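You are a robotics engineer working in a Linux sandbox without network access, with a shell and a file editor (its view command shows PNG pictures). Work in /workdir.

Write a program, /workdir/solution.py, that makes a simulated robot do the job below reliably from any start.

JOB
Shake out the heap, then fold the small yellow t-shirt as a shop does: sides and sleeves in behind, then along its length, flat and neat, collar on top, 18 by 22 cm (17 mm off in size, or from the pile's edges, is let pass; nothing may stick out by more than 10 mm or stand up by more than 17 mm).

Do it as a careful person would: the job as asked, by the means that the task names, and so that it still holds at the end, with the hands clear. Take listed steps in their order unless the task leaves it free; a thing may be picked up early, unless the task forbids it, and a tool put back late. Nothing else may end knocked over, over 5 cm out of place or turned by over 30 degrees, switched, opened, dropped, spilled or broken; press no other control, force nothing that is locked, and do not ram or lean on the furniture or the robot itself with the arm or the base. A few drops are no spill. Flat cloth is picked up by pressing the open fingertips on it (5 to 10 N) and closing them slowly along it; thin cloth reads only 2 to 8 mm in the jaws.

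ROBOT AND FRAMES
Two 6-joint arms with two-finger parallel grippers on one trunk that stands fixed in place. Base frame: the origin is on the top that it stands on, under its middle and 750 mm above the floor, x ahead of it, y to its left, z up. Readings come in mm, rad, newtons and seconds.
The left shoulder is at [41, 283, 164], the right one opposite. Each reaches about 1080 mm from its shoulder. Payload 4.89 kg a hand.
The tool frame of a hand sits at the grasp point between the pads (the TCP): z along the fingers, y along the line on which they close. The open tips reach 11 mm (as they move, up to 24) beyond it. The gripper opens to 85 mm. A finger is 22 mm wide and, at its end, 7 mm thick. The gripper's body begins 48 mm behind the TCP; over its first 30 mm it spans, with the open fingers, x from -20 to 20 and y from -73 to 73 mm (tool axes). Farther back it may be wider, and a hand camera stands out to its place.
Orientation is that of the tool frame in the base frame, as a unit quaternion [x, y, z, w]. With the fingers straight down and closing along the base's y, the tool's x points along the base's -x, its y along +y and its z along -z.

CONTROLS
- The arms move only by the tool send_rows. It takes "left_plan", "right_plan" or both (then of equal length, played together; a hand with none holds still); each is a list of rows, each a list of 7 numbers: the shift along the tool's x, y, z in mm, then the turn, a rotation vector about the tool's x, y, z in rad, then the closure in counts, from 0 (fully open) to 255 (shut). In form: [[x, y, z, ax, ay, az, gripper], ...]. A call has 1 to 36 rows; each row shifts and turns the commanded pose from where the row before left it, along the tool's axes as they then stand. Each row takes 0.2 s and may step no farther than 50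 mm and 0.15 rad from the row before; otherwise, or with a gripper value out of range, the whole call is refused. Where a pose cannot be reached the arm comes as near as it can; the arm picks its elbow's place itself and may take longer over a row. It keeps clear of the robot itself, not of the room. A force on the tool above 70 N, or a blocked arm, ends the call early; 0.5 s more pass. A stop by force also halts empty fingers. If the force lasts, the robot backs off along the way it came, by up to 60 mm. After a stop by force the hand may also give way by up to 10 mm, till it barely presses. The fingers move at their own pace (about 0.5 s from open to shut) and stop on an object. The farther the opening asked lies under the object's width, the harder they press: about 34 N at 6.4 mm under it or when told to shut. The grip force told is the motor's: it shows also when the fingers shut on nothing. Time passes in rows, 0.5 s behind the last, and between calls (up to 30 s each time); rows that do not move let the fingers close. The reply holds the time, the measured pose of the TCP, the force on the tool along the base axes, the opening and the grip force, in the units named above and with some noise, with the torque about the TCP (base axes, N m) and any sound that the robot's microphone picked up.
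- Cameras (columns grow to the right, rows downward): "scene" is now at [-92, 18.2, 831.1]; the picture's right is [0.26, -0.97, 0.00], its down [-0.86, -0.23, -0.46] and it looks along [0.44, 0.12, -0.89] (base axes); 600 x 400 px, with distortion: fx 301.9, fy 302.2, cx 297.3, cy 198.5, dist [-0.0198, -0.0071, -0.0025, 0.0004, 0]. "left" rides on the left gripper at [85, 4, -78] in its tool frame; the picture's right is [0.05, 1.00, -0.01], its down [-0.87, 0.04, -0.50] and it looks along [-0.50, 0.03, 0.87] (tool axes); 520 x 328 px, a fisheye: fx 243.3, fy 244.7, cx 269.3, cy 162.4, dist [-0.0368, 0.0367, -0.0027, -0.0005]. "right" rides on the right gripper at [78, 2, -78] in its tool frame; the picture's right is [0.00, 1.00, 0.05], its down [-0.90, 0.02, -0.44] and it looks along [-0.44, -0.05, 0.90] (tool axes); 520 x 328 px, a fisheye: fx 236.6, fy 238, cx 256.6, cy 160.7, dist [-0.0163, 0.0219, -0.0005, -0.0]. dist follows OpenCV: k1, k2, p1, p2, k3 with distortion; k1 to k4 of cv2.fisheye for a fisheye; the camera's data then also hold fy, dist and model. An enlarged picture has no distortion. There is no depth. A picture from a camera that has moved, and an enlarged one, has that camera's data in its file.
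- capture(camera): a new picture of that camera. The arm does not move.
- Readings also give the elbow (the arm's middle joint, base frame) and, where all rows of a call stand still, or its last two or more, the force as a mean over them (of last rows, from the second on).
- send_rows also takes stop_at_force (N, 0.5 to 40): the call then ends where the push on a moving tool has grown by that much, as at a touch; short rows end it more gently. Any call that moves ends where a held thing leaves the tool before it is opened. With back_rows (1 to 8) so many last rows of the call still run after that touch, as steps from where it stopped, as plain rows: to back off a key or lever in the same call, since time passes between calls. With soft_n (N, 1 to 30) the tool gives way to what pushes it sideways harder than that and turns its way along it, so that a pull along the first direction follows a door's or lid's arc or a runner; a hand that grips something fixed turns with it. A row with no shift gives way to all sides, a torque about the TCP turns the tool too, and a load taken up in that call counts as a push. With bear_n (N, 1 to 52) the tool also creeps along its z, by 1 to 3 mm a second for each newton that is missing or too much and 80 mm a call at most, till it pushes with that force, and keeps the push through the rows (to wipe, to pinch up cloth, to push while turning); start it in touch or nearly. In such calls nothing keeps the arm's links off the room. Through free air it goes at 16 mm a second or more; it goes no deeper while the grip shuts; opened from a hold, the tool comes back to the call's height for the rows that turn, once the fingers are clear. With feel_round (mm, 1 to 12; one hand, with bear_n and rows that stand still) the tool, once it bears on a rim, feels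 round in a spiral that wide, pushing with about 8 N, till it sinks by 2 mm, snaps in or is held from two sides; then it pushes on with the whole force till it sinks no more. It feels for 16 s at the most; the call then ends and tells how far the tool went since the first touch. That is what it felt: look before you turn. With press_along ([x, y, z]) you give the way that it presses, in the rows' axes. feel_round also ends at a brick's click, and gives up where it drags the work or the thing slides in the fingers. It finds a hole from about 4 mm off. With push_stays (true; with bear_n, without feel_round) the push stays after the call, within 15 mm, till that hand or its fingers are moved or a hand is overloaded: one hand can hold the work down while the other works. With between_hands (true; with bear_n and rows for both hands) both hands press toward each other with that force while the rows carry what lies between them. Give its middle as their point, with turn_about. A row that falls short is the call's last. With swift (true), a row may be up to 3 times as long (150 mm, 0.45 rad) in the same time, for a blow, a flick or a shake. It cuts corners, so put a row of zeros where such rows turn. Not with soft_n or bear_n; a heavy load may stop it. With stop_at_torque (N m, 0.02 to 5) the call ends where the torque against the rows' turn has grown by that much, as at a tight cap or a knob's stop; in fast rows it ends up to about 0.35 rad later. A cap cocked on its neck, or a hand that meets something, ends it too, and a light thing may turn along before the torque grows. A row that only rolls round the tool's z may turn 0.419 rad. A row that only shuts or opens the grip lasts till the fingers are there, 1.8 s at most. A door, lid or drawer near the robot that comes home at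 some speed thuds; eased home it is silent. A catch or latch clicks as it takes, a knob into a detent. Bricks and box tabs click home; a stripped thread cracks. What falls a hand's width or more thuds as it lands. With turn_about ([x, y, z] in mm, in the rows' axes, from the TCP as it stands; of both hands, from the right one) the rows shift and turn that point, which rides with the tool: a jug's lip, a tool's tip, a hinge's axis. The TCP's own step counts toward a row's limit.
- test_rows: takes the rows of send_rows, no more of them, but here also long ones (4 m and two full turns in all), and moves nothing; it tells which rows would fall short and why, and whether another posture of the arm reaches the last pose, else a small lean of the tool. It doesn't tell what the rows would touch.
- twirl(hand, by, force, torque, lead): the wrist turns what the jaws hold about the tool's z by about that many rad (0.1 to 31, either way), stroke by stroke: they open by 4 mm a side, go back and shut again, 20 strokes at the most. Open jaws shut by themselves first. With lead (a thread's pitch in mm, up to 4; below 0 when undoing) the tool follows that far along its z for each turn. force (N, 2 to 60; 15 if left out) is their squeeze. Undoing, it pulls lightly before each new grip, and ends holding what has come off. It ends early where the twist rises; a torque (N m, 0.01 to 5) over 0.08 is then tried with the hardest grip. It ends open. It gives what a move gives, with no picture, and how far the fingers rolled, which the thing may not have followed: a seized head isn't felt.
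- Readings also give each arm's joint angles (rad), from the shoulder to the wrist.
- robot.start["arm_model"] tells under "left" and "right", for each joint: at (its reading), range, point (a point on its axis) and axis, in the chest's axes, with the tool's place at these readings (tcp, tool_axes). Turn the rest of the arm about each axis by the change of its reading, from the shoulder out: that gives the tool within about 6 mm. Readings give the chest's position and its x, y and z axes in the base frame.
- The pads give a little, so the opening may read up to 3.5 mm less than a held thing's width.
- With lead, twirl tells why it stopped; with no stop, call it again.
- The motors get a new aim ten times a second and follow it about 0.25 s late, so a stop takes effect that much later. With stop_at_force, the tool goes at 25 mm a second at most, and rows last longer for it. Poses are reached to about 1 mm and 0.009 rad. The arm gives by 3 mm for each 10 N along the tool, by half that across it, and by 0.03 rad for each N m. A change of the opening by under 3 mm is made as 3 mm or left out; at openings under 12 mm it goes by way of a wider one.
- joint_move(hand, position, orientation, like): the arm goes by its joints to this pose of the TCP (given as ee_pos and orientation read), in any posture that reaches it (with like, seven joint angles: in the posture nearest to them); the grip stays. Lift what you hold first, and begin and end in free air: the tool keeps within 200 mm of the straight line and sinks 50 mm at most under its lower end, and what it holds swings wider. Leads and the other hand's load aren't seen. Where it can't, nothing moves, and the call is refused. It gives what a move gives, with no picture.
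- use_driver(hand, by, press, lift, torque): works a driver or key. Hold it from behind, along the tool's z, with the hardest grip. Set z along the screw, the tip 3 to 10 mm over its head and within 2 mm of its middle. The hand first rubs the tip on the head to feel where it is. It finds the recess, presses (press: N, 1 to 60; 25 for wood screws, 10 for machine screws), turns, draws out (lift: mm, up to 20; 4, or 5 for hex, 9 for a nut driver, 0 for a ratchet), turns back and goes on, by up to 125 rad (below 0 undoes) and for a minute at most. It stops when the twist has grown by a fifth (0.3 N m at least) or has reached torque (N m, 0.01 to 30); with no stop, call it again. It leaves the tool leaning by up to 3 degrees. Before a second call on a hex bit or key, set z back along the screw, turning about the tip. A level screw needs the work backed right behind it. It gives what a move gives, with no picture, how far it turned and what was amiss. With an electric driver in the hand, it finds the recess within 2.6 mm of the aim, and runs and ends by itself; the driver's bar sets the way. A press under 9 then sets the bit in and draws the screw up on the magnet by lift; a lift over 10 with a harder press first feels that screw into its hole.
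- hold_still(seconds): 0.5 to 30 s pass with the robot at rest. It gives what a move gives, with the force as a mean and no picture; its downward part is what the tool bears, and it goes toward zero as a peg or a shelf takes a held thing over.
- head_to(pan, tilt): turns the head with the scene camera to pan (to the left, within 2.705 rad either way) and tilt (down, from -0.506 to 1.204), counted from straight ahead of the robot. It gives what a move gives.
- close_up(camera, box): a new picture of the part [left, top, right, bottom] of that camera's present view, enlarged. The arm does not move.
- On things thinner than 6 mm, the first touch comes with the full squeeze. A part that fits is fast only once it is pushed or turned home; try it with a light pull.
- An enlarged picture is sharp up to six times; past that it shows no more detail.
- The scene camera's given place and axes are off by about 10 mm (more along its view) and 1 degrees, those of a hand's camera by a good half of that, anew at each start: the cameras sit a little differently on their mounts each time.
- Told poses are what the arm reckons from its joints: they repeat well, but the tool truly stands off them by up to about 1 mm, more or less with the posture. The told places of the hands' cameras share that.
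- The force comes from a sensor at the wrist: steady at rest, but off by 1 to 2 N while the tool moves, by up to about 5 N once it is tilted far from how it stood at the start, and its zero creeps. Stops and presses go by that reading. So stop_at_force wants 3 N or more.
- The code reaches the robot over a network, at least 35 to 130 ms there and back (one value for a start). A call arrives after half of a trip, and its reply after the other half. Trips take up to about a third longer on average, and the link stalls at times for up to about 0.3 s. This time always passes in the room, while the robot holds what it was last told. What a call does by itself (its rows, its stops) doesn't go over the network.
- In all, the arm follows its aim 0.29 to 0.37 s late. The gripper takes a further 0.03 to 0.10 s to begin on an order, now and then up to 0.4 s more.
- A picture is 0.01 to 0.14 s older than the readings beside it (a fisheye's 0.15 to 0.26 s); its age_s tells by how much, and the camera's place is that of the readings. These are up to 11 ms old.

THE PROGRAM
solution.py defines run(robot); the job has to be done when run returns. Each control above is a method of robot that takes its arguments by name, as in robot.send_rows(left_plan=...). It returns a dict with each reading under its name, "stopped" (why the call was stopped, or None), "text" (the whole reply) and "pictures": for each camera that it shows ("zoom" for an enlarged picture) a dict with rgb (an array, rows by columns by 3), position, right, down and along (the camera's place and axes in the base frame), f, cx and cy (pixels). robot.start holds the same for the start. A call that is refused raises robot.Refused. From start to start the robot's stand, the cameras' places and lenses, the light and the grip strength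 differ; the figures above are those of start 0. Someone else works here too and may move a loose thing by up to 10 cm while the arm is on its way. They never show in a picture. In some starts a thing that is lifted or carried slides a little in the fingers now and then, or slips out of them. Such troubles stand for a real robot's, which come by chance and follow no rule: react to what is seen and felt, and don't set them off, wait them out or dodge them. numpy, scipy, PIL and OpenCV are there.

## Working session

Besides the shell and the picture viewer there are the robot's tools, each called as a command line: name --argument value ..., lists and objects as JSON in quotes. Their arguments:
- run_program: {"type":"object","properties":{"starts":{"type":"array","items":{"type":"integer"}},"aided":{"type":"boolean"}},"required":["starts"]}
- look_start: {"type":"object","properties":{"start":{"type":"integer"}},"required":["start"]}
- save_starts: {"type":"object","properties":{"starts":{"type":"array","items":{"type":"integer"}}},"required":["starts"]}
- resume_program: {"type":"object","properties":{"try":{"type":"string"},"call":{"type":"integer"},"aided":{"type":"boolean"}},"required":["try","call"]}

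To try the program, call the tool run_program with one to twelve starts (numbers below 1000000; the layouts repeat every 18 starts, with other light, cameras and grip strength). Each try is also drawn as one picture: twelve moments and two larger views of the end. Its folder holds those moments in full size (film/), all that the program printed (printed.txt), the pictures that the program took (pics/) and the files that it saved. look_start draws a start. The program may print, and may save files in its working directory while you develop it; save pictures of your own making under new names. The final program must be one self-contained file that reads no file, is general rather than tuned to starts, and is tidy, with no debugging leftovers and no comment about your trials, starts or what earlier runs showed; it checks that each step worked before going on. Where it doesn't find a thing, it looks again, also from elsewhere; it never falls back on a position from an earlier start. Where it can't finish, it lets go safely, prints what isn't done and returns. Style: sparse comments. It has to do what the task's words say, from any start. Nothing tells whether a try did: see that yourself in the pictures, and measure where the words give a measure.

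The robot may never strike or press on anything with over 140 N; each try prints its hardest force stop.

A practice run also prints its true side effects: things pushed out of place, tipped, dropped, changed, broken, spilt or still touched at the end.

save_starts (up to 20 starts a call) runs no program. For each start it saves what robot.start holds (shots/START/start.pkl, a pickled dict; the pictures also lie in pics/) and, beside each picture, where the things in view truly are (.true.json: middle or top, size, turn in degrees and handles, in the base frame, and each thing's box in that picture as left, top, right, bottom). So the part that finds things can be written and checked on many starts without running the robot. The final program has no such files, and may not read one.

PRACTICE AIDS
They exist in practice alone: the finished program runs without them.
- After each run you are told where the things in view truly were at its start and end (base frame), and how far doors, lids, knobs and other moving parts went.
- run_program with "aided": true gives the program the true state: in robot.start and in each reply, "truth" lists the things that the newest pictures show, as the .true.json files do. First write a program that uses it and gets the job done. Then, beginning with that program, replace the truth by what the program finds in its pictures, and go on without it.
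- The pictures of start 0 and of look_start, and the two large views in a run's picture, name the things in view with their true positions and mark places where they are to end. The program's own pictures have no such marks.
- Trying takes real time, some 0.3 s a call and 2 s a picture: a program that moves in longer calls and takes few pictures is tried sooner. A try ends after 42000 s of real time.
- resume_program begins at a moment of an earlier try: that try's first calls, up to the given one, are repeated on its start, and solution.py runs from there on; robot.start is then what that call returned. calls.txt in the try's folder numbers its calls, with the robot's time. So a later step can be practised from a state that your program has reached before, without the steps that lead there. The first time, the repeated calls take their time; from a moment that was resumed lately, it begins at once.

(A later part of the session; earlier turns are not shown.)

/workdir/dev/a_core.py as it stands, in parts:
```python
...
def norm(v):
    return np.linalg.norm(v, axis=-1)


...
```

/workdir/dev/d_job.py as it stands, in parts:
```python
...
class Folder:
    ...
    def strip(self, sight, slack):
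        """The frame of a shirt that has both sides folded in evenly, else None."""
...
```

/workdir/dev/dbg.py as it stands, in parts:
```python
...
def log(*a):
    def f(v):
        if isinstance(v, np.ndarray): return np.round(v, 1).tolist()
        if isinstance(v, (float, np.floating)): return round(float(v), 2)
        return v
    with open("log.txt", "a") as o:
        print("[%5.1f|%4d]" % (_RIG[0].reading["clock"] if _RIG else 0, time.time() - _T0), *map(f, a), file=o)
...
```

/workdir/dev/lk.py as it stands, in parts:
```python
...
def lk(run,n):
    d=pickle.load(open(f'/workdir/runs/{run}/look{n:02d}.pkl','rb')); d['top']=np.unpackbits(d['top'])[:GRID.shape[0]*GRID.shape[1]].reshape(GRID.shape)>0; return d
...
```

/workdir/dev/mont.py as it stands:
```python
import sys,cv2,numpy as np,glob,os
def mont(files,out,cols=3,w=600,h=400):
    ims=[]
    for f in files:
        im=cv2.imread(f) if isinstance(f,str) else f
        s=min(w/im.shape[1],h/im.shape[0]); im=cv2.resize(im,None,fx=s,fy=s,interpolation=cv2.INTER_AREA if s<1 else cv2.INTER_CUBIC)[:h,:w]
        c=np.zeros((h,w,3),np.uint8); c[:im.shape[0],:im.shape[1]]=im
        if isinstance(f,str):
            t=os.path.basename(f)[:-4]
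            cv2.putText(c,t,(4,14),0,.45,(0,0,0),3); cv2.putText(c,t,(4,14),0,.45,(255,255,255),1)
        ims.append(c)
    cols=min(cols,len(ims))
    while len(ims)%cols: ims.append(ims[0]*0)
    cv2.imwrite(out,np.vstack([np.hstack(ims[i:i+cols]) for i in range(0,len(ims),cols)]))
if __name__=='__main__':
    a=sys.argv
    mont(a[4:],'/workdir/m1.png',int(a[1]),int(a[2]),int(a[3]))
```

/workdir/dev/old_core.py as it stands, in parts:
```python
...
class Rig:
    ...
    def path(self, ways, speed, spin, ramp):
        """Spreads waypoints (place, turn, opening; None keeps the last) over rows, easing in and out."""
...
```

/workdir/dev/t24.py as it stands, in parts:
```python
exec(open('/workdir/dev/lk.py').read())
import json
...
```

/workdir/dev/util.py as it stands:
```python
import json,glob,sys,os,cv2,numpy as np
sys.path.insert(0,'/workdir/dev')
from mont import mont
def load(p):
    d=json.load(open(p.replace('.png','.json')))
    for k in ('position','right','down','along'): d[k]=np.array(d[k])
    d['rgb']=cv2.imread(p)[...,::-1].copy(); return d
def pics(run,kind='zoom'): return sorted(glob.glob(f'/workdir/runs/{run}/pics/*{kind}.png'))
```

run_program --starts '[40,141,107,163,142,194,162,155,133,186,189,131]'

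```text
start 40: the program ran to its end; ended at 958 s after 504 calls; force stops 0; side effects: none; picture: runs/023_start40/film.png
truly, at the start (base frame, mm): small yellow t-shirt middle [380.0, -68.0, 33.0], its own corners (two of the hem, then the upper outer ends) [[361.0, 9.0, -2.0], [381.0, -71.0, 13.0], [313.0, -100.0, 23.0], [438.0, -88.0, -2.0]], the middle of its top edge [282.0, -81.0, 1.0], 15% lying open
truly, at the end (base frame, mm): small yellow t-shirt middle [313.0, -51.0, 9.0], its own corners (two of the hem, then the upper outer ends) [[226.0, 7.0, 8.0], [247.0, 40.0, 9.0], [250.0, -74.0, 13.0], [332.0, -33.0, 6.0]], the middle of its top edge [241.0, 26.0, 12.0], 26% lying open
Done: the folded shirt measures 173 by 206 mm; cloth sticks out by 4 mm and stands up by 9 mm at most

start 141: the program ran to its end; ended at 219 s after 127 calls; force stops 0; side effects: none; picture: runs/023_start141/film.png
truly, at the start (base frame, mm): small yellow t-shirt middle [264.0, 61.0, 25.0], its own corners (two of the hem, then the upper outer ends) [[196.0, 101.0, -6.0], [261.0, 68.0, -6.0], [249.0, -48.0, -6.0], [262.0, 155.0, -6.0]], the middle of its top edge [320.0, -5.0, -2.0], 20% lying open
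truly, at the end (base frame, mm): small yellow t-shirt middle [445.0, 244.0, 5.0], its own corners (two of the hem, then the upper outer ends) [[473.0, 358.0, 3.0], [526.0, 336.0, 0.0], [394.0, 274.0, 10.0], [431.0, 201.0, -2.0]], the middle of its top edge [470.0, 338.0, 4.0], 27% lying open
Done: the folded shirt measures 185 by 220 mm; cloth sticks out by 3 mm and stands up by 12 mm at most

start 107: the program ran to its end; ended at 538 s after 296 calls; force stops 0; side effects: none; picture: runs/023_start107/film.png
truly, at the start (base frame, mm): small yellow t-shirt middle [256.0, 54.0, 27.0], its own corners (two of the hem, then the upper outer ends) [[188.0, 95.0, -4.0], [252.0, 61.0, -4.0], [241.0, -55.0, -4.0], [254.0, 148.0, -4.0]], the middle of its top edge [312.0, -12.0, 0.0], 20% lying open
truly, at the end (base frame, mm): small yellow t-shirt middle [322.0, 44.0, 7.0], its own corners (two of the hem, then the upper outer ends) [[290.0, -55.0, 13.0], [237.0, -22.0, 1.0], [350.0, 25.0, 10.0], [265.0, 63.0, 9.0]], the middle of its top edge [259.0, -36.0, 17.0], 26% lying open
truly, parts that move: brown order carton back bottom flap turns from 90 (shut) to 0 (open) degrees: 0 at the start, 0 to 0 on the way, 0 at the end
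Done: the folded shirt measures 183 by 211 mm; cloth sticks out by 7 mm and stands up by 11 mm at most

start 163: the program ran to its end; ended at 187 s after 101 calls; force stops 0; side effects: none; picture: runs/023_start163/film.png
truly, at the start (base frame, mm): small yellow t-shirt middle [262.0, 23.0, 33.0], its own corners (two of the hem, then the upper outer ends) [[321.0, 12.0, -1.0], [270.0, 0.0, 11.0], [210.0, 85.0, -2.0], [273.0, -64.0, 3.0]], the middle of its top edge [184.0, 32.0, -1.0], 18% lying open
truly, at the end (base frame, mm): small yellow t-shirt middle [315.0, 39.0, 10.0], its own corners (two of the hem, then the upper outer ends) [[249.0, -48.0, 15.0], [234.0, -14.0, 13.0], [326.0, 54.0, 8.0], [253.0, 69.0, 15.0]], the middle of its top edge [241.0, -34.0, 15.0], 25% lying open
truly, parts that move: brown order carton back bottom flap turns from 90 (shut) to 0 (open) degrees: 0 at the start, 0 to 0 on the way, 0 at the end; brown order carton back wall turns from 90 (shut) to 0 (open) degrees: 178 at the start, 178 to 178 on the way, 178 at the end
Done: the folded shirt measures 173 by 214 mm; cloth sticks out by 5 mm and stands up by 9 mm at most

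start 142: the program ran to its end; ended at 503 s after 280 calls; force stops 0; side effects: none; picture: runs/023_start142/film.png
truly, at the start (base frame, mm): small yellow t-shirt middle [281.0, 40.0, 24.0], its own corners (two of the hem, then the upper outer ends) [[194.0, 104.0, -4.0], [261.0, 63.0, -4.0], [272.0, 5.0, -4.0], [299.0, 95.0, -2.0]], the middle of its top edge [378.0, 38.0, -3.0], 21% lying open
truly, at the end (base frame, mm): small yellow t-shirt middle [289.0, 54.0, 6.0], its own corners (two of the hem, then the upper outer ends) [[246.0, -52.0, 5.0], [179.0, -5.0, 11.0], [314.0, 27.0, 6.0], [238.0, 71.0, 10.0]], the middle of its top edge [222.0, -17.0, 3.0], 28% lying open
Done: the folded shirt measures 188 by 216 mm; cloth sticks out by 5 mm and stands up by 9 mm at most

start 194: the program ran to its end; ended at 197 s after 114 calls; force stops 0; side effects: none; picture: runs/023_start194/film.png
truly, at the start (base frame, mm): small yellow t-shirt middle [256.0, -21.0, 32.0], its own corners (two of the hem, then the upper outer ends) [[314.0, -75.0, 1.0], [258.0, -29.0, 1.0], [294.0, 82.0, 1.0], [238.0, -114.0, 1.0]], the middle of its top edge [215.0, 55.0, 5.0], 21% lying open
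truly, at the end (base frame, mm): small yellow t-shirt middle [342.0, 27.0, 12.0], its own corners (two of the hem, then the upper outer ends) [[261.0, -53.0, 8.0], [238.0, -14.0, 15.0], [372.0, 2.0, 9.0], [299.0, 57.0, 16.0]], the middle of its top edge [257.0, -28.0, 14.0], 26% lying open
truly, parts that move: brown order carton right top flap turns from 90 (shut) to 0 (open) degrees: -0 at the start, -0 to -0 on the way, -0 at the end; brown order carton back top flap turns from 90 (shut) to 0 (open) degrees: 0 at the start, 0 to 0 on the way, 0 at the end; brown order carton right wall turns from 90 (shut) to 0 (open) degrees: 2 at the start, 2 to 2 on the way, 2 at the end; brown order carton back wall turns from 90 (shut) to 0 (open) degrees: 178 at the start, 178 to 178 on the way, 178 at the end; brown order carton right bottom flap turns from 90 (shut) to 0 (open) degrees: -0 at the start, -0 to -0 on the way, -0 at the end; brown order carton back bottom flap turns from 90 (shut) to 0 (open) degrees: 0 at the start, 0 to 0 on the way, 0 at the end
Done: the folded shirt measures 182 by 216 mm; cloth sticks out by 2 mm and stands up by 10 mm at most

start 162: the program ran to its end; ended at 236 s after 128 calls; force stops 0; side effects: none; picture: runs/023_start162/film.png
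truly, at the start (base frame, mm): small yellow t-shirt middle [333.0, 21.0, 22.0], its own corners (two of the hem, then the upper outer ends) [[409.0, 45.0, -8.0], [341.0, 18.0, -9.0], [262.0, 104.0, -9.0], [405.0, -40.0, -9.0]], the middle of its top edge [247.0, 22.0, -5.0], 21% lying open
truly, at the end (base frame, mm): small yellow t-shirt middle [383.0, 89.0, 1.0], its own corners (two of the hem, then the upper outer ends) [[343.0, 182.0, 0.0], [383.0, 196.0, 0.0], [317.0, 93.0, 3.0], [355.0, 78.0, -1.0]], the middle of its top edge [354.0, 188.0, 1.0], 26% lying open
Done: the folded shirt measures 172 by 209 mm; cloth sticks out by 7 mm and stands up by 12 mm at most

start 155: the program ran to its end; ended at 816 s after 448 calls; force stops 0; side effects: none; picture: runs/023_start155/film.png
truly, at the start (base frame, mm): small yellow t-shirt middle [307.0, 24.0, 23.0], its own corners (two of the hem, then the upper outer ends) [[380.0, -1.0, -5.0], [340.0, 43.0, -5.0], [305.0, 101.0, -6.0], [328.0, -75.0, -6.0]], the middle of its top edge [230.0, 68.0, -4.0], 20% lying open
truly, at the end (base frame, mm): small yellow t-shirt middle [330.0, 36.0, 4.0], its own corners (two of the hem, then the upper outer ends) [[269.0, -54.0, 0.0], [233.0, -22.0, 2.0], [339.0, 67.0, 3.0], [280.0, 62.0, 7.0]], the middle of its top edge [248.0, -35.0, 9.0], 26% lying open
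Done: the folded shirt measures 172 by 211 mm; cloth sticks out by 5 mm and stands up by 11 mm at most

start 133: the program ran to its end; ended at 284 s after 158 calls; force stops 0; side effects: none; picture: runs/023_start133/film.png
truly, at the start (base frame, mm): small yellow t-shirt middle [305.0, 3.0, 26.0], its own corners (two of the hem, then the upper outer ends) [[310.0, -102.0, -2.0], [311.0, -39.0, 5.0], [404.0, -86.0, -3.0], [229.0, 88.0, -3.0]], the middle of its top edge [390.0, -25.0, 4.0], 20% lying open
truly, at the end (base frame, mm): small yellow t-shirt middle [336.0, 123.0, 8.0], its own corners (two of the hem, then the upper outer ends) [[321.0, 232.0, 6.0], [369.0, 241.0, 9.0], [273.0, 145.0, 10.0], [350.0, 123.0, 1.0]], the middle of its top edge [348.0, 221.0, 9.0], 26% lying open
Done: the folded shirt measures 171 by 209 mm; cloth sticks out by 5 mm and stands up by 11 mm at most

start 186: the program ran to its end; ended at 210 s after 116 calls; force stops 0; side effects: none; picture: runs/023_start186/film.png
truly, at the start (base frame, mm): small yellow t-shirt middle [352.0, 19.0, 24.0], its own corners (two of the hem, then the upper outer ends) [[292.0, -31.0, -6.0], [344.0, 19.0, -6.0], [451.0, -30.0, -7.0], [263.0, 49.0, -7.0]], the middle of its top edge [433.0, 51.0, -3.0], 20% lying open
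truly, at the end (base frame, mm): small yellow t-shirt middle [455.0, -130.0, 4.0], its own corners (two of the hem, then the upper outer ends) [[581.0, -149.0, 10.0], [527.0, -197.0, 2.0], [501.0, -82.0, 7.0], [410.0, -145.0, 6.0]], the middle of its top edge [552.0, -159.0, 6.0], 27% lying open
Done: the folded shirt measures 176 by 210 mm; cloth sticks out by 3 mm and stands up by 13 mm at most

start 189: the program ran to its end; ended at 330 s after 184 calls; force stops 0; side effects: none; picture: runs/023_start189/film.png
truly, at the start (base frame, mm): small yellow t-shirt middle [420.0, 11.0, 25.0], its own corners (two of the hem, then the upper outer ends) [[497.0, 19.0, -3.0], [438.0, 34.0, -3.0], [376.0, 88.0, -3.0], [469.0, -80.0, -4.0]], the middle of its top edge [327.0, 19.0, 1.0], 21% lying open
truly, at the end (base frame, mm): small yellow t-shirt middle [338.0, -73.0, 7.0], its own corners (two of the hem, then the upper outer ends) [[333.0, -182.0, 12.0], [269.0, -164.0, 5.0], [394.0, -111.0, 9.0], [304.0, -75.0, 3.0]], the middle of its top edge [298.0, -165.0, 3.0], 26% lying open
truly, parts that move: brown order carton back bottom flap turns from 90 (shut) to 0 (open) degrees: 0 at the start, 0 to 0 on the way, 0 at the end
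Done: the folded shirt measures 177 by 208 mm; cloth sticks out by 3 mm and stands up by 12 mm at most

start 131: the program ran to its end; ended at 225 s after 129 calls; force stops 0; side effects: none; picture: runs/023_start131/film.png
truly, at the start (base frame, mm): small yellow t-shirt middle [235.0, 4.0, 20.0], its own corners (two of the hem, then the upper outer ends) [[310.0, 58.0, -5.0], [235.0, 27.0, 24.0], [188.0, 110.0, -6.0], [282.0, -69.0, -6.0]], the middle of its top edge [147.0, 37.0, -1.0], 20% lying open
truly, at the end (base frame, mm): small yellow t-shirt middle [339.0, 113.0, 4.0], its own corners (two of the hem, then the upper outer ends) [[308.0, 225.0, 4.0], [350.0, 221.0, 1.0], [283.0, 135.0, 7.0], [374.0, 76.0, 5.0]], the middle of its top edge [336.0, 215.0, 4.0], 26% lying open
Done: the folded shirt measures 175 by 212 mm; cloth sticks out by 7 mm and stands up by 12 mm at most
```

```bash
cd /workdir && cat dev/pk.py dev/sm.py && python dev/pk.py 023
```

```text
import sys,glob,re
sys.path.insert(0,'/workdir/dev')
from mont import mont
import cv2
ims=[]
for d in sorted(glob.glob(f'/workdir/runs/{sys.argv[1]}_start*'),key=lambda d:int(d.split('start')[-1])):
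    n=d.split('start')[-1]; o=[]; top=z=None
    if sys.argv[2:] and n not in sys.argv[2:]: continue
    for l in open(d+'/log.txt'):
        if '] survey' in l: z=float(re.search(r'survey \[(\S+?)[,\]]',l).group(1))
        if '] truth' in l: top=float(re.search(r'top (\S+)',l).group(1))
        if 'PACKET' in l: o.append(l.split('PACKET')[1].strip()+(' T%.0f'%(top-z) if top else ''))
    print(n,' | '.join(o))
    for f in sorted(glob.glob(d+'/p??.jpg'))[0 if sys.argv[2:] else -1:]:
        im=cv2.imread(f); cv2.putText(im,n,(510,40),0,1.3,(255,255,255),3); ims.append(im)
mont(ims,'/workdir/m1.png',3,640,358)
import sys,glob,re
sys.path.insert(0,'/workdir/dev')
from mont import mont
import cv2,numpy as np
run=sys.argv[1]; W=int(sys.argv[2]) if len(sys.argv)>2 else 175
only=sys.argv[3:] 
rows=[]
for d in sorted(glob.glob(f'/workdir/runs/{run}_start*'),key=lambda d:int(d.split('start')[-1])):
    n=d.split('start')[-1]
    if only and n not in only: continue
    out=[]
    for l in open(d+'/log.txt'):
        t=l[l.find(']')+2:].strip()
        if t.startswith('variant'): out.append(re.sub("[{}' ]|variant|'snap': 1,","",t))
        elif t.startswith('ACT'): out.append('\n   '*0+'|'+re.sub(r"[(' )]",'',t[4:].split('[')[0]))
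        elif t.startswith('pinched'): out.append('w'+'/'.join(re.findall(r' w([\d.]+)',t)))
        elif t.startswith('SETBACK'): out.append('!'+t[8:45])
        elif t.startswith('astray') and float(t.split()[1])>100: out.append(t)
        elif t.startswith('front'): out.append('F'+t.split()[1])
        elif t.startswith('last lay'): out.append('L'+','.join(t.split()[2:4]))
        elif 'Error' in l: out.append(l.strip())
    print(n,' '.join(out),l[:13])
    ims=[cv2.imread(f) for f in sorted(glob.glob(d+'/v*.jpg'))]
    for i,im in enumerate(ims): cv2.putText(im,f'{n}:{i+1}',(8,45),0,1.5,(255,255,255),3)
    rows.append(ims[1:])
if W:
    cols=1920//W; flat=[]
    for r in rows: flat+=r+[r[0]*0]*(-len(r)%cols)
    mont(flat,'/workdir/m1.png',cols,W,W)
40 176x204 (183x209) jut 5 rise 10 | 168x205 (171x211) jut 5 rise 10 | 168x204 (172x211) jut 5 rise 7 | 172x206 (179x211) jut 5 rise 10 | 172x206 (180x212) jut 5 rise 10 | 173x206 (180x212) jut 4 rise 9
107 174x209 (177x220) jut 10 rise 15 | 173x210 (178x220) jut 9 rise 13 | 174x210 (178x221) jut 10 rise 13 | 182x208 (189x213) jut 4 rise 12 | 182x210 (186x222) jut 7 rise 11 | 183x211 (187x223) jut 7 rise 11
131 176x212 (182x220) jut 5 rise 22 | 176x212 (182x220) jut 6 rise 12 | 175x212 (182x217) jut 7 rise 12
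133 170x209 (174x215) jut 5 rise 13 | 170x209 (176x214) jut 4 rise 11 | 171x209 (176x215) jut 5 rise 11
141 184x218 (190x225) jut 5 rise 13 | 186x218 (189x225) jut 4 rise 11 | 185x220 (189x226) jut 3 rise 12
142 189x217 (196x226) jut 7 rise 26 | 190x217 (202x221) jut 8 rise 14 | 192x218 (202x221) jut 7 rise 11 | 187x216 (190x223) jut 5 rise 13 | 188x215 (191x223) jut 5 rise 11 | 188x216 (192x222) jut 5 rise 9
155 188x210 (195x217) jut 5 rise 13 | 190x214 (196x217) jut 3 rise 11 | 191x211 (197x217) jut 3 rise 9 | 172x212 (177x215) jut 3 rise 12 | 173x212 (176x215) jut 2 rise 17 | 172x212 (177x215) jut 3 rise 15 | 172x209 (178x216) jut 5 rise 11 | 172x211 (176x216) jut 4 rise 11 | 172x211 (176x217) jut 5 rise 11
162 170x208 (177x215) jut 6 rise 16 | 171x208 (178x216) jut 7 rise 14 | 172x209 (179x218) jut 7 rise 12
163 173x214 (177x219) jut 5 rise 9
186 172x209 (176x213) jut 3 rise 20 | 172x211 (177x215) jut 3 rise 14 | 176x210 (182x215) jut 3 rise 13
189 175x207 (178x213) jut 3 rise 12 | 176x208 (180x214) jut 3 rise 12 | 177x208 (181x213) jut 3 rise 12
194 177x217 (181x222) jut 4 rise 18 | 182x216 (185x218) jut 2 rise 10
```

View /workdir/m1.png

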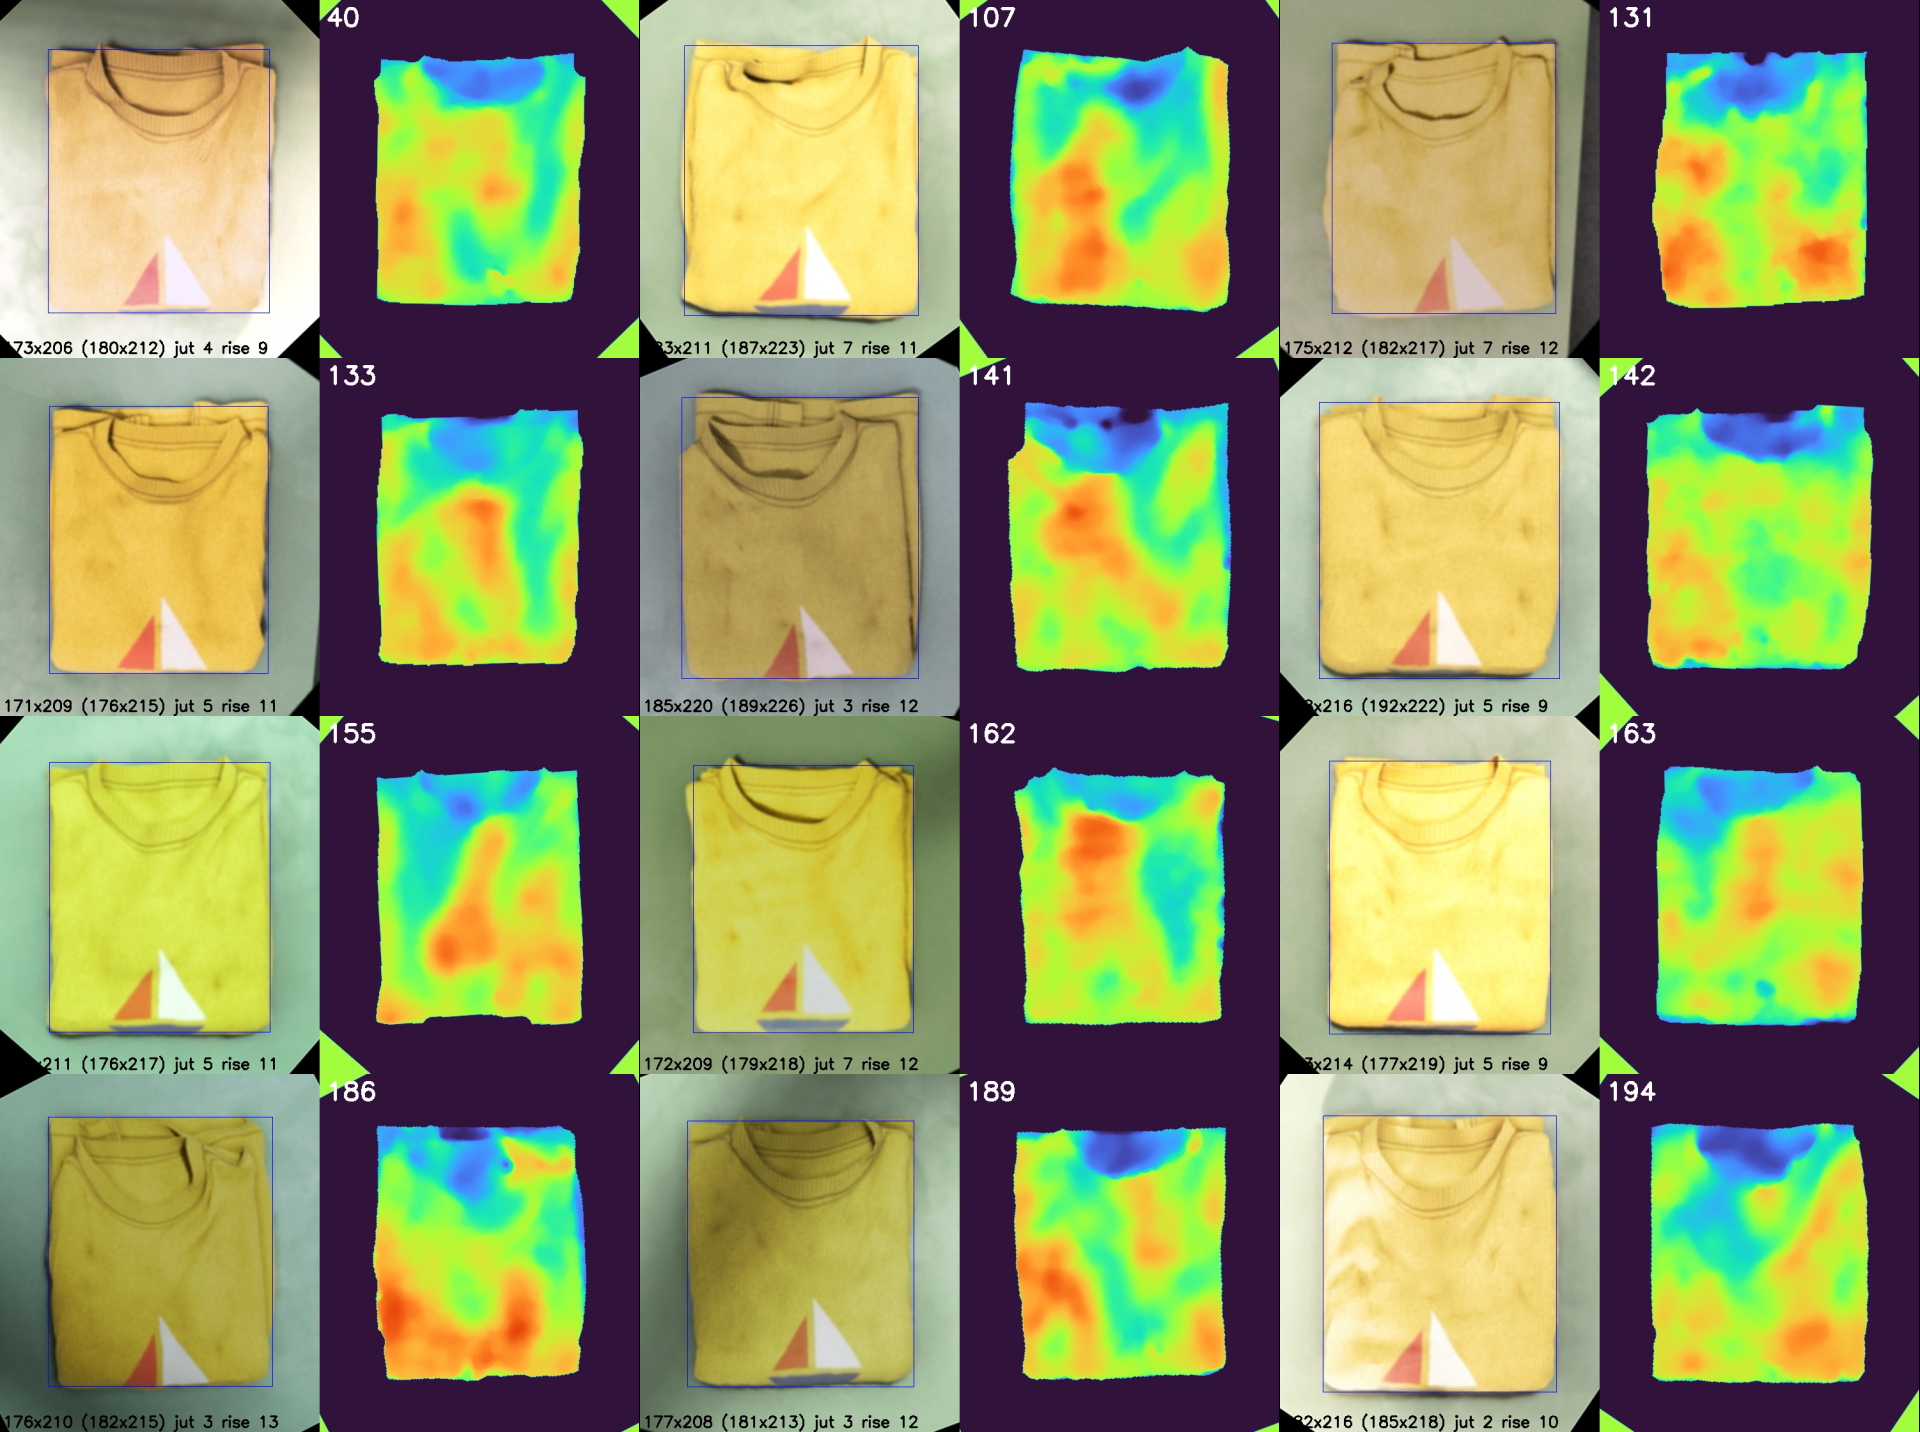

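```bash
cd /workdir && ls runs/023_start141 | head -40; cat dev/t20.py; python dev/sm.py 023 0
```

```text
calls.txt
film
film.png
log.txt
look01.pkl
look02.pkl
look03.pkl
look04.pkl
look05.pkl
look06.pkl
look07.pkl
look08.pkl
look09.pkl
look10.pkl
p01.jpg
p02.jpg
p03.jpg
pics
printed.txt
relief01.pkl
relief02.pkl
relief03.pkl
solution.py
v01.jpg
v02.jpg
v03.jpg
v04.jpg
v05.jpg
v06.jpg
import glob,re,sys,cv2,numpy as np
sys.path.insert(0,'/workdir/dev')
from mont import mont
ims=[]
for d in sorted(sum([glob.glob(f'runs/{r}_*') for r in sys.argv[1:]],[])):
    L=[l[l.find(']')+2:].strip() for l in open(d+'/log.txt')]
    k=0; last=None
    for l in L:
        if l.startswith('top'): top=l
        if l.startswith('ACT'): last=l
        if l.startswith('pinched'): w=re.findall(r' w([\d.]+)',l)
        if l.startswith('folded'): w2=re.findall(r' w([\d.]+)',l)
        if l.startswith('PACKET'):
            k+=1
            if last:
                im=cv2.imread(d+'/p%02d.jpg'%k)[:,:500].copy(); lean=float(last.split()[3])
                cv2.putText(im,d[6:].replace('_start','_')+' '+' '.join(last.split()[3:6]),(20,300),0,.9,(0,0,0),2)
                cv2.putText(im,top.split()[1]+' '+'/'.join(w)+' '+'/'.join(w2),(20,340),0,.9,(0,0,0),2)
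                ims.append((lean,im)); last=None
ims.sort(key=lambda t:t[0]); print(len(ims))
mont([i for _,i in ims],'/workdir/m1.png',8,240,270)
40 snap:0,side:1,redo:0 |1tip w36.7/7.6 |2ends w4.3/3.6 |3corner,cuff,1 w2.3/3.6 F492 |4hem,yoke,1 w3.2/3.6 F0 L-1,True |5cuff,neck,-1 w2.9/4.0 F863 |6hem,yoke,1 w3.2/3.2 F0 L-1,True |7cuff,neck,-1 w3.6/2.9 F0 |8corner,cuff,-1 w2.9/4.0 F313 |9corner,yoke,1 w3.2/4.0 F0 |10hem,yoke,1 w3.6/3.2 F421 L1,True |11fold0.4 w2.0/3.6 |12fold0.3 w4.9/4.3 |13tip w36.0/4.3 |14tip w36.0/3.2 |15ends w4.0/2.9 |16corner,yoke,1 w3.6/3.6 F471 |17hem,yoke,1 w3.2/4.0 F0 L-1,True |18corner,shoulder,1 w4.0/3.2 F654 |19cuff,neck,-1 w3.6/2.9 F601 |20hem,yoke,1 w3.2/3.6 F0 L-1,True |21fold0.7 w2.3/2.3 |22fold0.3 w4.3/5.9 |23tip w36.0/4.0 |24tip w4.9/35.6 |25ends w4.0/4.3 |26shoulder,shoulder,-1 w4.0/4.0 F408 |27hem,yoke,1 w3.2/5.6 F705 L1,True |28cuff,neck,-1 w4.0/2.0 F382 |29corner,yoke,1 w2.9/3.2 F401 |30corner,shoulder,1 w2.9/3.6 F0 |31corner,neck,1 w4.0/3.2 F177 |32hem,yoke,1 w3.6/3.2 F0 L-1,True |33fold0.7 w2.9/2.3 |34fold0.3 w8.5/4.9 [949.1|10865]
107 snap:0,side:1,redo:0 |1tip w36.4/3.6 |2ends w2.4/4.8 |3corner,yoke,1 w4.8/4.0 F0 |4corner,shoulder,1 w4.4/2.8 F129 |5hem,yoke,1 w4.0/4.4 F0 L-1,True |6fold0.8 w2.8/3.6 |7fold0.3 w3.6/6.0 |8tip w36.0/6.4 |9tip w36.0/3.6 |10ends w4.4/6.4 |11corner,yoke,1 w2.4/4.0 !stopped in row 6 (left hand): the hel |12tip w35.6/4.4 |13ends w2.8/4.4 |14corner,shoulder,1 w4.4/3.2 F379 |15hem,yoke,1 w4.4/3.6 F0 L-1,True |16fold0.8 w2.8/5.2 |17fold0.3 w4.4/2.8 [529.2|7293] 
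131 snap:0,side:1,redo:0 |1tip w2.3/36.7 |2ends w3.5/3.9 |3corner,cuff,1 w5.5/3.9 F0 |4hem,yoke,1 w3.1/3.1 F0 L-1,True |5fold0.7 w2.7/3.5 |6fold0.0 w7.0/3.1 [214.5|2733] 
133 snap:0,side:1,redo:0 |1tip w2.8/36.3 |2ends w2.5/4.3 |3corner,yoke,1 w2.5/4.7 F0 |4corner,neck,1 w3.7/3.1 F0 |5corner,yoke,1 w3.7/3.1 F108 |6hem,yoke,1 w3.1/3.7 F0 L-1,True |7fold0.8 w2.5/2.8 |8fold0.0 w0.0/3.1 !the left hand holds no cloth [] |9fold0.0 w3.7/3.7 [274.8|3095] 
141 snap:0,side:1,redo:0 |1tip w36.4/3.6 |2ends w2.4/4.1 |3corner,cuff,1 w4.1/3.6 F680 |4hem,yoke,1 w3.6/3.2 F0 L-1,True |5fold0.8 w2.4/3.2 |6fold0.2 w2.0/5.6 [209.5|2623] 
142 snap:0,side:1,redo:0 |1tip w36.6/4.8 |2ends w4.1/5.9 |3hem,yoke,1 w3.7/3.7 F0 L-1,True |4cuff,neck,-1 w2.2/1.5 !the right hand holds no cloth [] |5corner,yoke,1 w4.8/3.7 F290 |6shoulder,shoulder,-1 w3.3/7.0 F0 |7hem,yoke,1 w5.2/5.2 F0 L-1,True |8fold0.7 w3.0/3.0 |9fold0.0 w1.9/3.7 |10tip w7.8/35.9 |11tip w3.3/35.9 |12ends w7.0/3.3 |13corner,yoke,1 w3.3/6.7 F567 |14hem,yoke,1 w4.8/4.4 F0 L-1,True |15fold0.8 w2.2/3.0 |16fold0.4 w3.0/1.9 [494.1|6367] 
155 snap:0,side:1,redo:0 |1tip w4.5/36.4 |2ends w2.8/6.4 |3corner,cuff,1 w2.5/3.1 F0 |4corner,cuff,1 w3.1/2.0 F582 |5hem,yoke,1 w3.6/4.8 F464 L1,True |6cuff,neck,-1 w0.0/3.6 !the left hand holds no cloth [] |7corner,yoke,1 w3.6/3.6 F0 |8hem,yoke,1 w3.6/5.3 F498 L1,True |9fold0.4 w2.5/2.5 |10fold0.3 w2.8/3.6 |11tip w36.1/7.3 |12tip w36.1/3.1 |13ends w3.1/7.6 |14ends w4.8/3.9 |15shoulder,shoulder,-1 w2.5/3.6 F682 |16hem,yoke,1 w3.9/3.9 F0 L-1,True |17fold0.7 w2.5/2.5 |18fold0.3 w6.4/2.5 !stopped in row 4 (left hand): the hel |19fold0.3 w6.7/8.1 |20tip w3.9/36.1 |21tip w3.1/36.1 |22ends w3.1/6.7 |23corner,cuff,-1 w2.8/3.1 F0 |24corner,yoke,1 w3.1/4.5 F513 |25hem,yoke,1 w3.1/5.9 F0 L-1,True |26fold0.7 w3.6/3.1 |27fold0.3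 w6.4/6.7 [807.3|9506] 
162 snap:0,side:1,redo:0 |1tip w3.0/36.5 |2ends w4.6/5.3 |3corner,cuff,1 w2.7/4.2 F0 |4hem,yoke,1 w4.2/3.4 F0 L-1,True |5fold0.7 w2.3/2.3 |6fold0.4 w6.1/6.8 [225.5|2727] 
163 snap:0,side:1,redo:0 |1tip w4.8/36.4 |2ends w3.6/5.6 |3corner,cuff,1 w4.8/3.2 F833 |4hem,yoke,1 w4.4/4.0 F0 L-1,True |5fold0.7 w3.2/3.2 |6fold0.3 w7.6/4.8 [178.6|2686] 
186 snap:0,side:1,redo:0 |1tip w3.2/36.4 |2shoulder,shoulder,-1 w2.8/2.4 F0 |3hem,yoke,1 w4.4/4.8 F642 L1,True |4fold0.4 w3.6/4.4 |5fold0.3 w4.8/4.4 [201.5|2478] 
189 snap:0,side:1,redo:0 |1tip w3.3/36.3 |2ends w3.5/4.8 |3corner,yoke,1 w2.9/7.7 F0 |4hem,yoke,1 w4.0/4.4 F346 L1,True |5cuff,neck,-1 w2.9/4.0 F603 |6hem,yoke,1 w4.0/3.5 F99 L1,True |7fold0.7 w2.0/4.8 |8corner,yoke,1 w2.9/4.8 F0 |9hem,yoke,1 w3.3/3.3 F399 L1,True |10fold0.8 w2.0/2.4 |11fold0.3 w7.7/5.3 [321.8|4138] 
194 snap:0,side:1,redo:0 |1tip w37.0/3.3 |2ends w3.6/3.6 |3corner,yoke,1 w3.3/8.2 F513 |4hem,yoke,1 w3.3/3.3 F0 L-1,True |5fold0.7 w2.6/3.3 |6fold0.3 w3.3/3.3 [188.9|2501] 
```

```bash
cd /workdir && cat > dev/off.py <<'E'
import numpy as np,sys
def show(T):
    for n,(m,a,b,k) in T.items():
        m,a,b,k=[np.array(v,float) for v in (m,a,b,k)]; h=(a+b)/2; ax=(h+k)/2-m; ax/=np.linalg.norm(ax); ac=np.array([ax[1],-ax[0]])
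        print(n,'hem',[(round((p-m)@ac),round((p-m)@ax)) for p in (a,b)],'nape',(round((k-m)@ac),round((k-m)@ax)),'short',round((h-k)@ax))
if __name__=='__main__': show({40:((313,-51),(226,7),(247,40),(241,26)),141:((445,244),(473,358),(526,336),(470,338)),107:((322,44),(290,-55),(237,-22),(259,-36)),
163:((315,39),(249,-48),(234,-14),(241,-34)),142:((289,54),(246,-52),(179,-5),(222,-17)),194:((342,27),(261,-53),(238,-14),(257,-28)),162:((383,89),(343,182),(383,196),(354,188)),
155:((330,36),(269,-54),(233,-22),(248,-35)),133:((336,123),(321,232),(369,241),(348,221)),186:((455,-130),(581,-149),(527,-197),(552,-159)),189:((338,-73),(333,-182),(269,-164),(298,-165)),131:((339,113),(308,225),(350,221),(336,215))})
E
python dev/off.py; python dev/t20.py 023
```

```text
40 hem [(-22, 102), (17, 111)] nape (2, 105) short 1
141 hem [(-17, 116), (41, 116)] nape (-12, 97) short 19
107 hem [(-34, 98), (29, 104)] nape (3, 102) short -1
163 hem [(-17, 108), (18, 95)] nape (-1, 104) short -2
142 hem [(-41, 107), (40, 118)] nape (0, 98) short 15
194 hem [(-23, 112), (22, 110)] nape (0, 101) short 9
162 hem [(-17, 100), (26, 104)] nape (-4, 103) short -1
155 hem [(-26, 106), (22, 111)] nape (2, 108) short 0
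133 hem [(-26, 107), (21, 121)] nape (2, 99) short 15
186 hem [(-26, 125), (38, 91)] nape (-6, 101) short 7
189 hem [(-36, 103), (30, 110)] nape (3, 100) short 6
131 hem [(-24, 114), (18, 107)] nape (3, 102) short 8
18
```

View /workdir/m1.png

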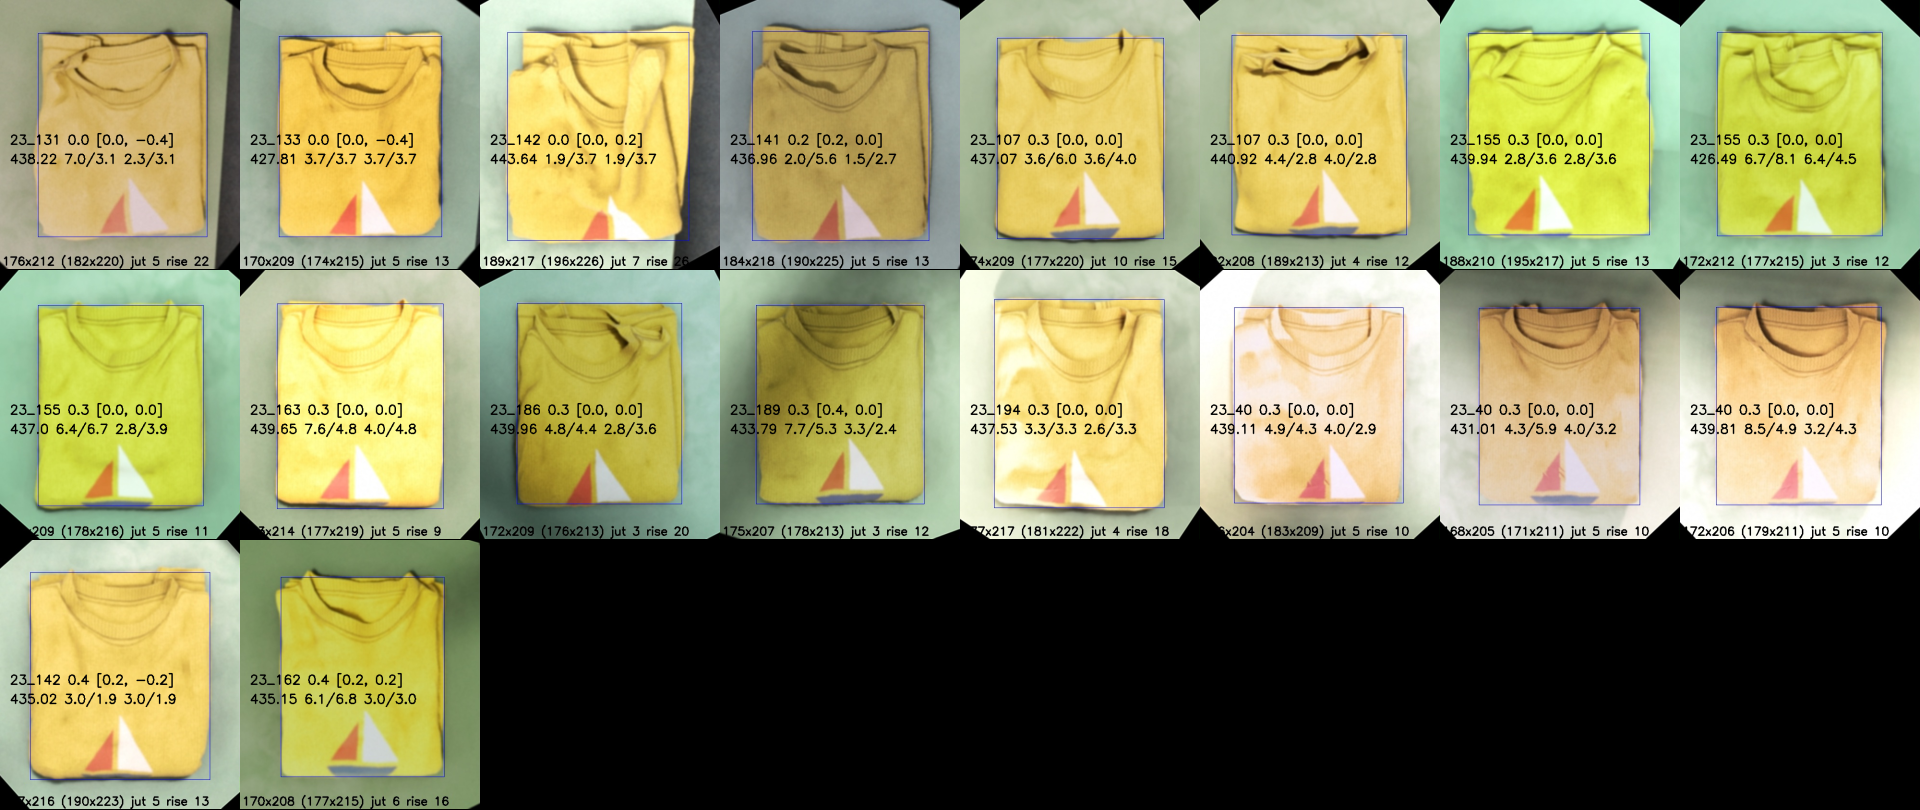

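```bash
cd /workdir && cat > dev/t26.py <<'E'
exec(open('/workdir/dev/lk.py').read())
import re
out=[]
for d in sorted(glob.glob('/workdir/runs/01[3-9]_*')+glob.glob('/workdir/runs/02*_*')):
    if not os.path.exists(d+'/log.txt'): continue
    L=[l[l.find(']')+2:].strip() for l in open(d+'/log.txt')]
    k=0; lasts=[]
    for l in L:
        if l.startswith('ACT'): new=True
        if l.startswith('PACKET'):
            k+=1
            if new: lasts.append(k); new=False
            else: lasts[-1]=k
    for k in lasts:
        if os.path.exists(d+'/p%02d.jpg'%k): out.append((os.path.basename(d),k))
print(len(out)); pickle.dump(out,open('/workdir/dev/finals.pkl','wb'))
ims=[]
for r,k in out:
    im=cv2.imread(f'/workdir/runs/{r}/p{k:02d}.jpg')[:,:500].copy(); cv2.putText(im,r[1:].replace('start','')+':%d'%k,(120,300),0,1.2,(0,0,0),2); ims.append(im)
mont(ims,'/workdir/m1.png',10,196,220)
E
python dev/t26.py
```

```text
55
```

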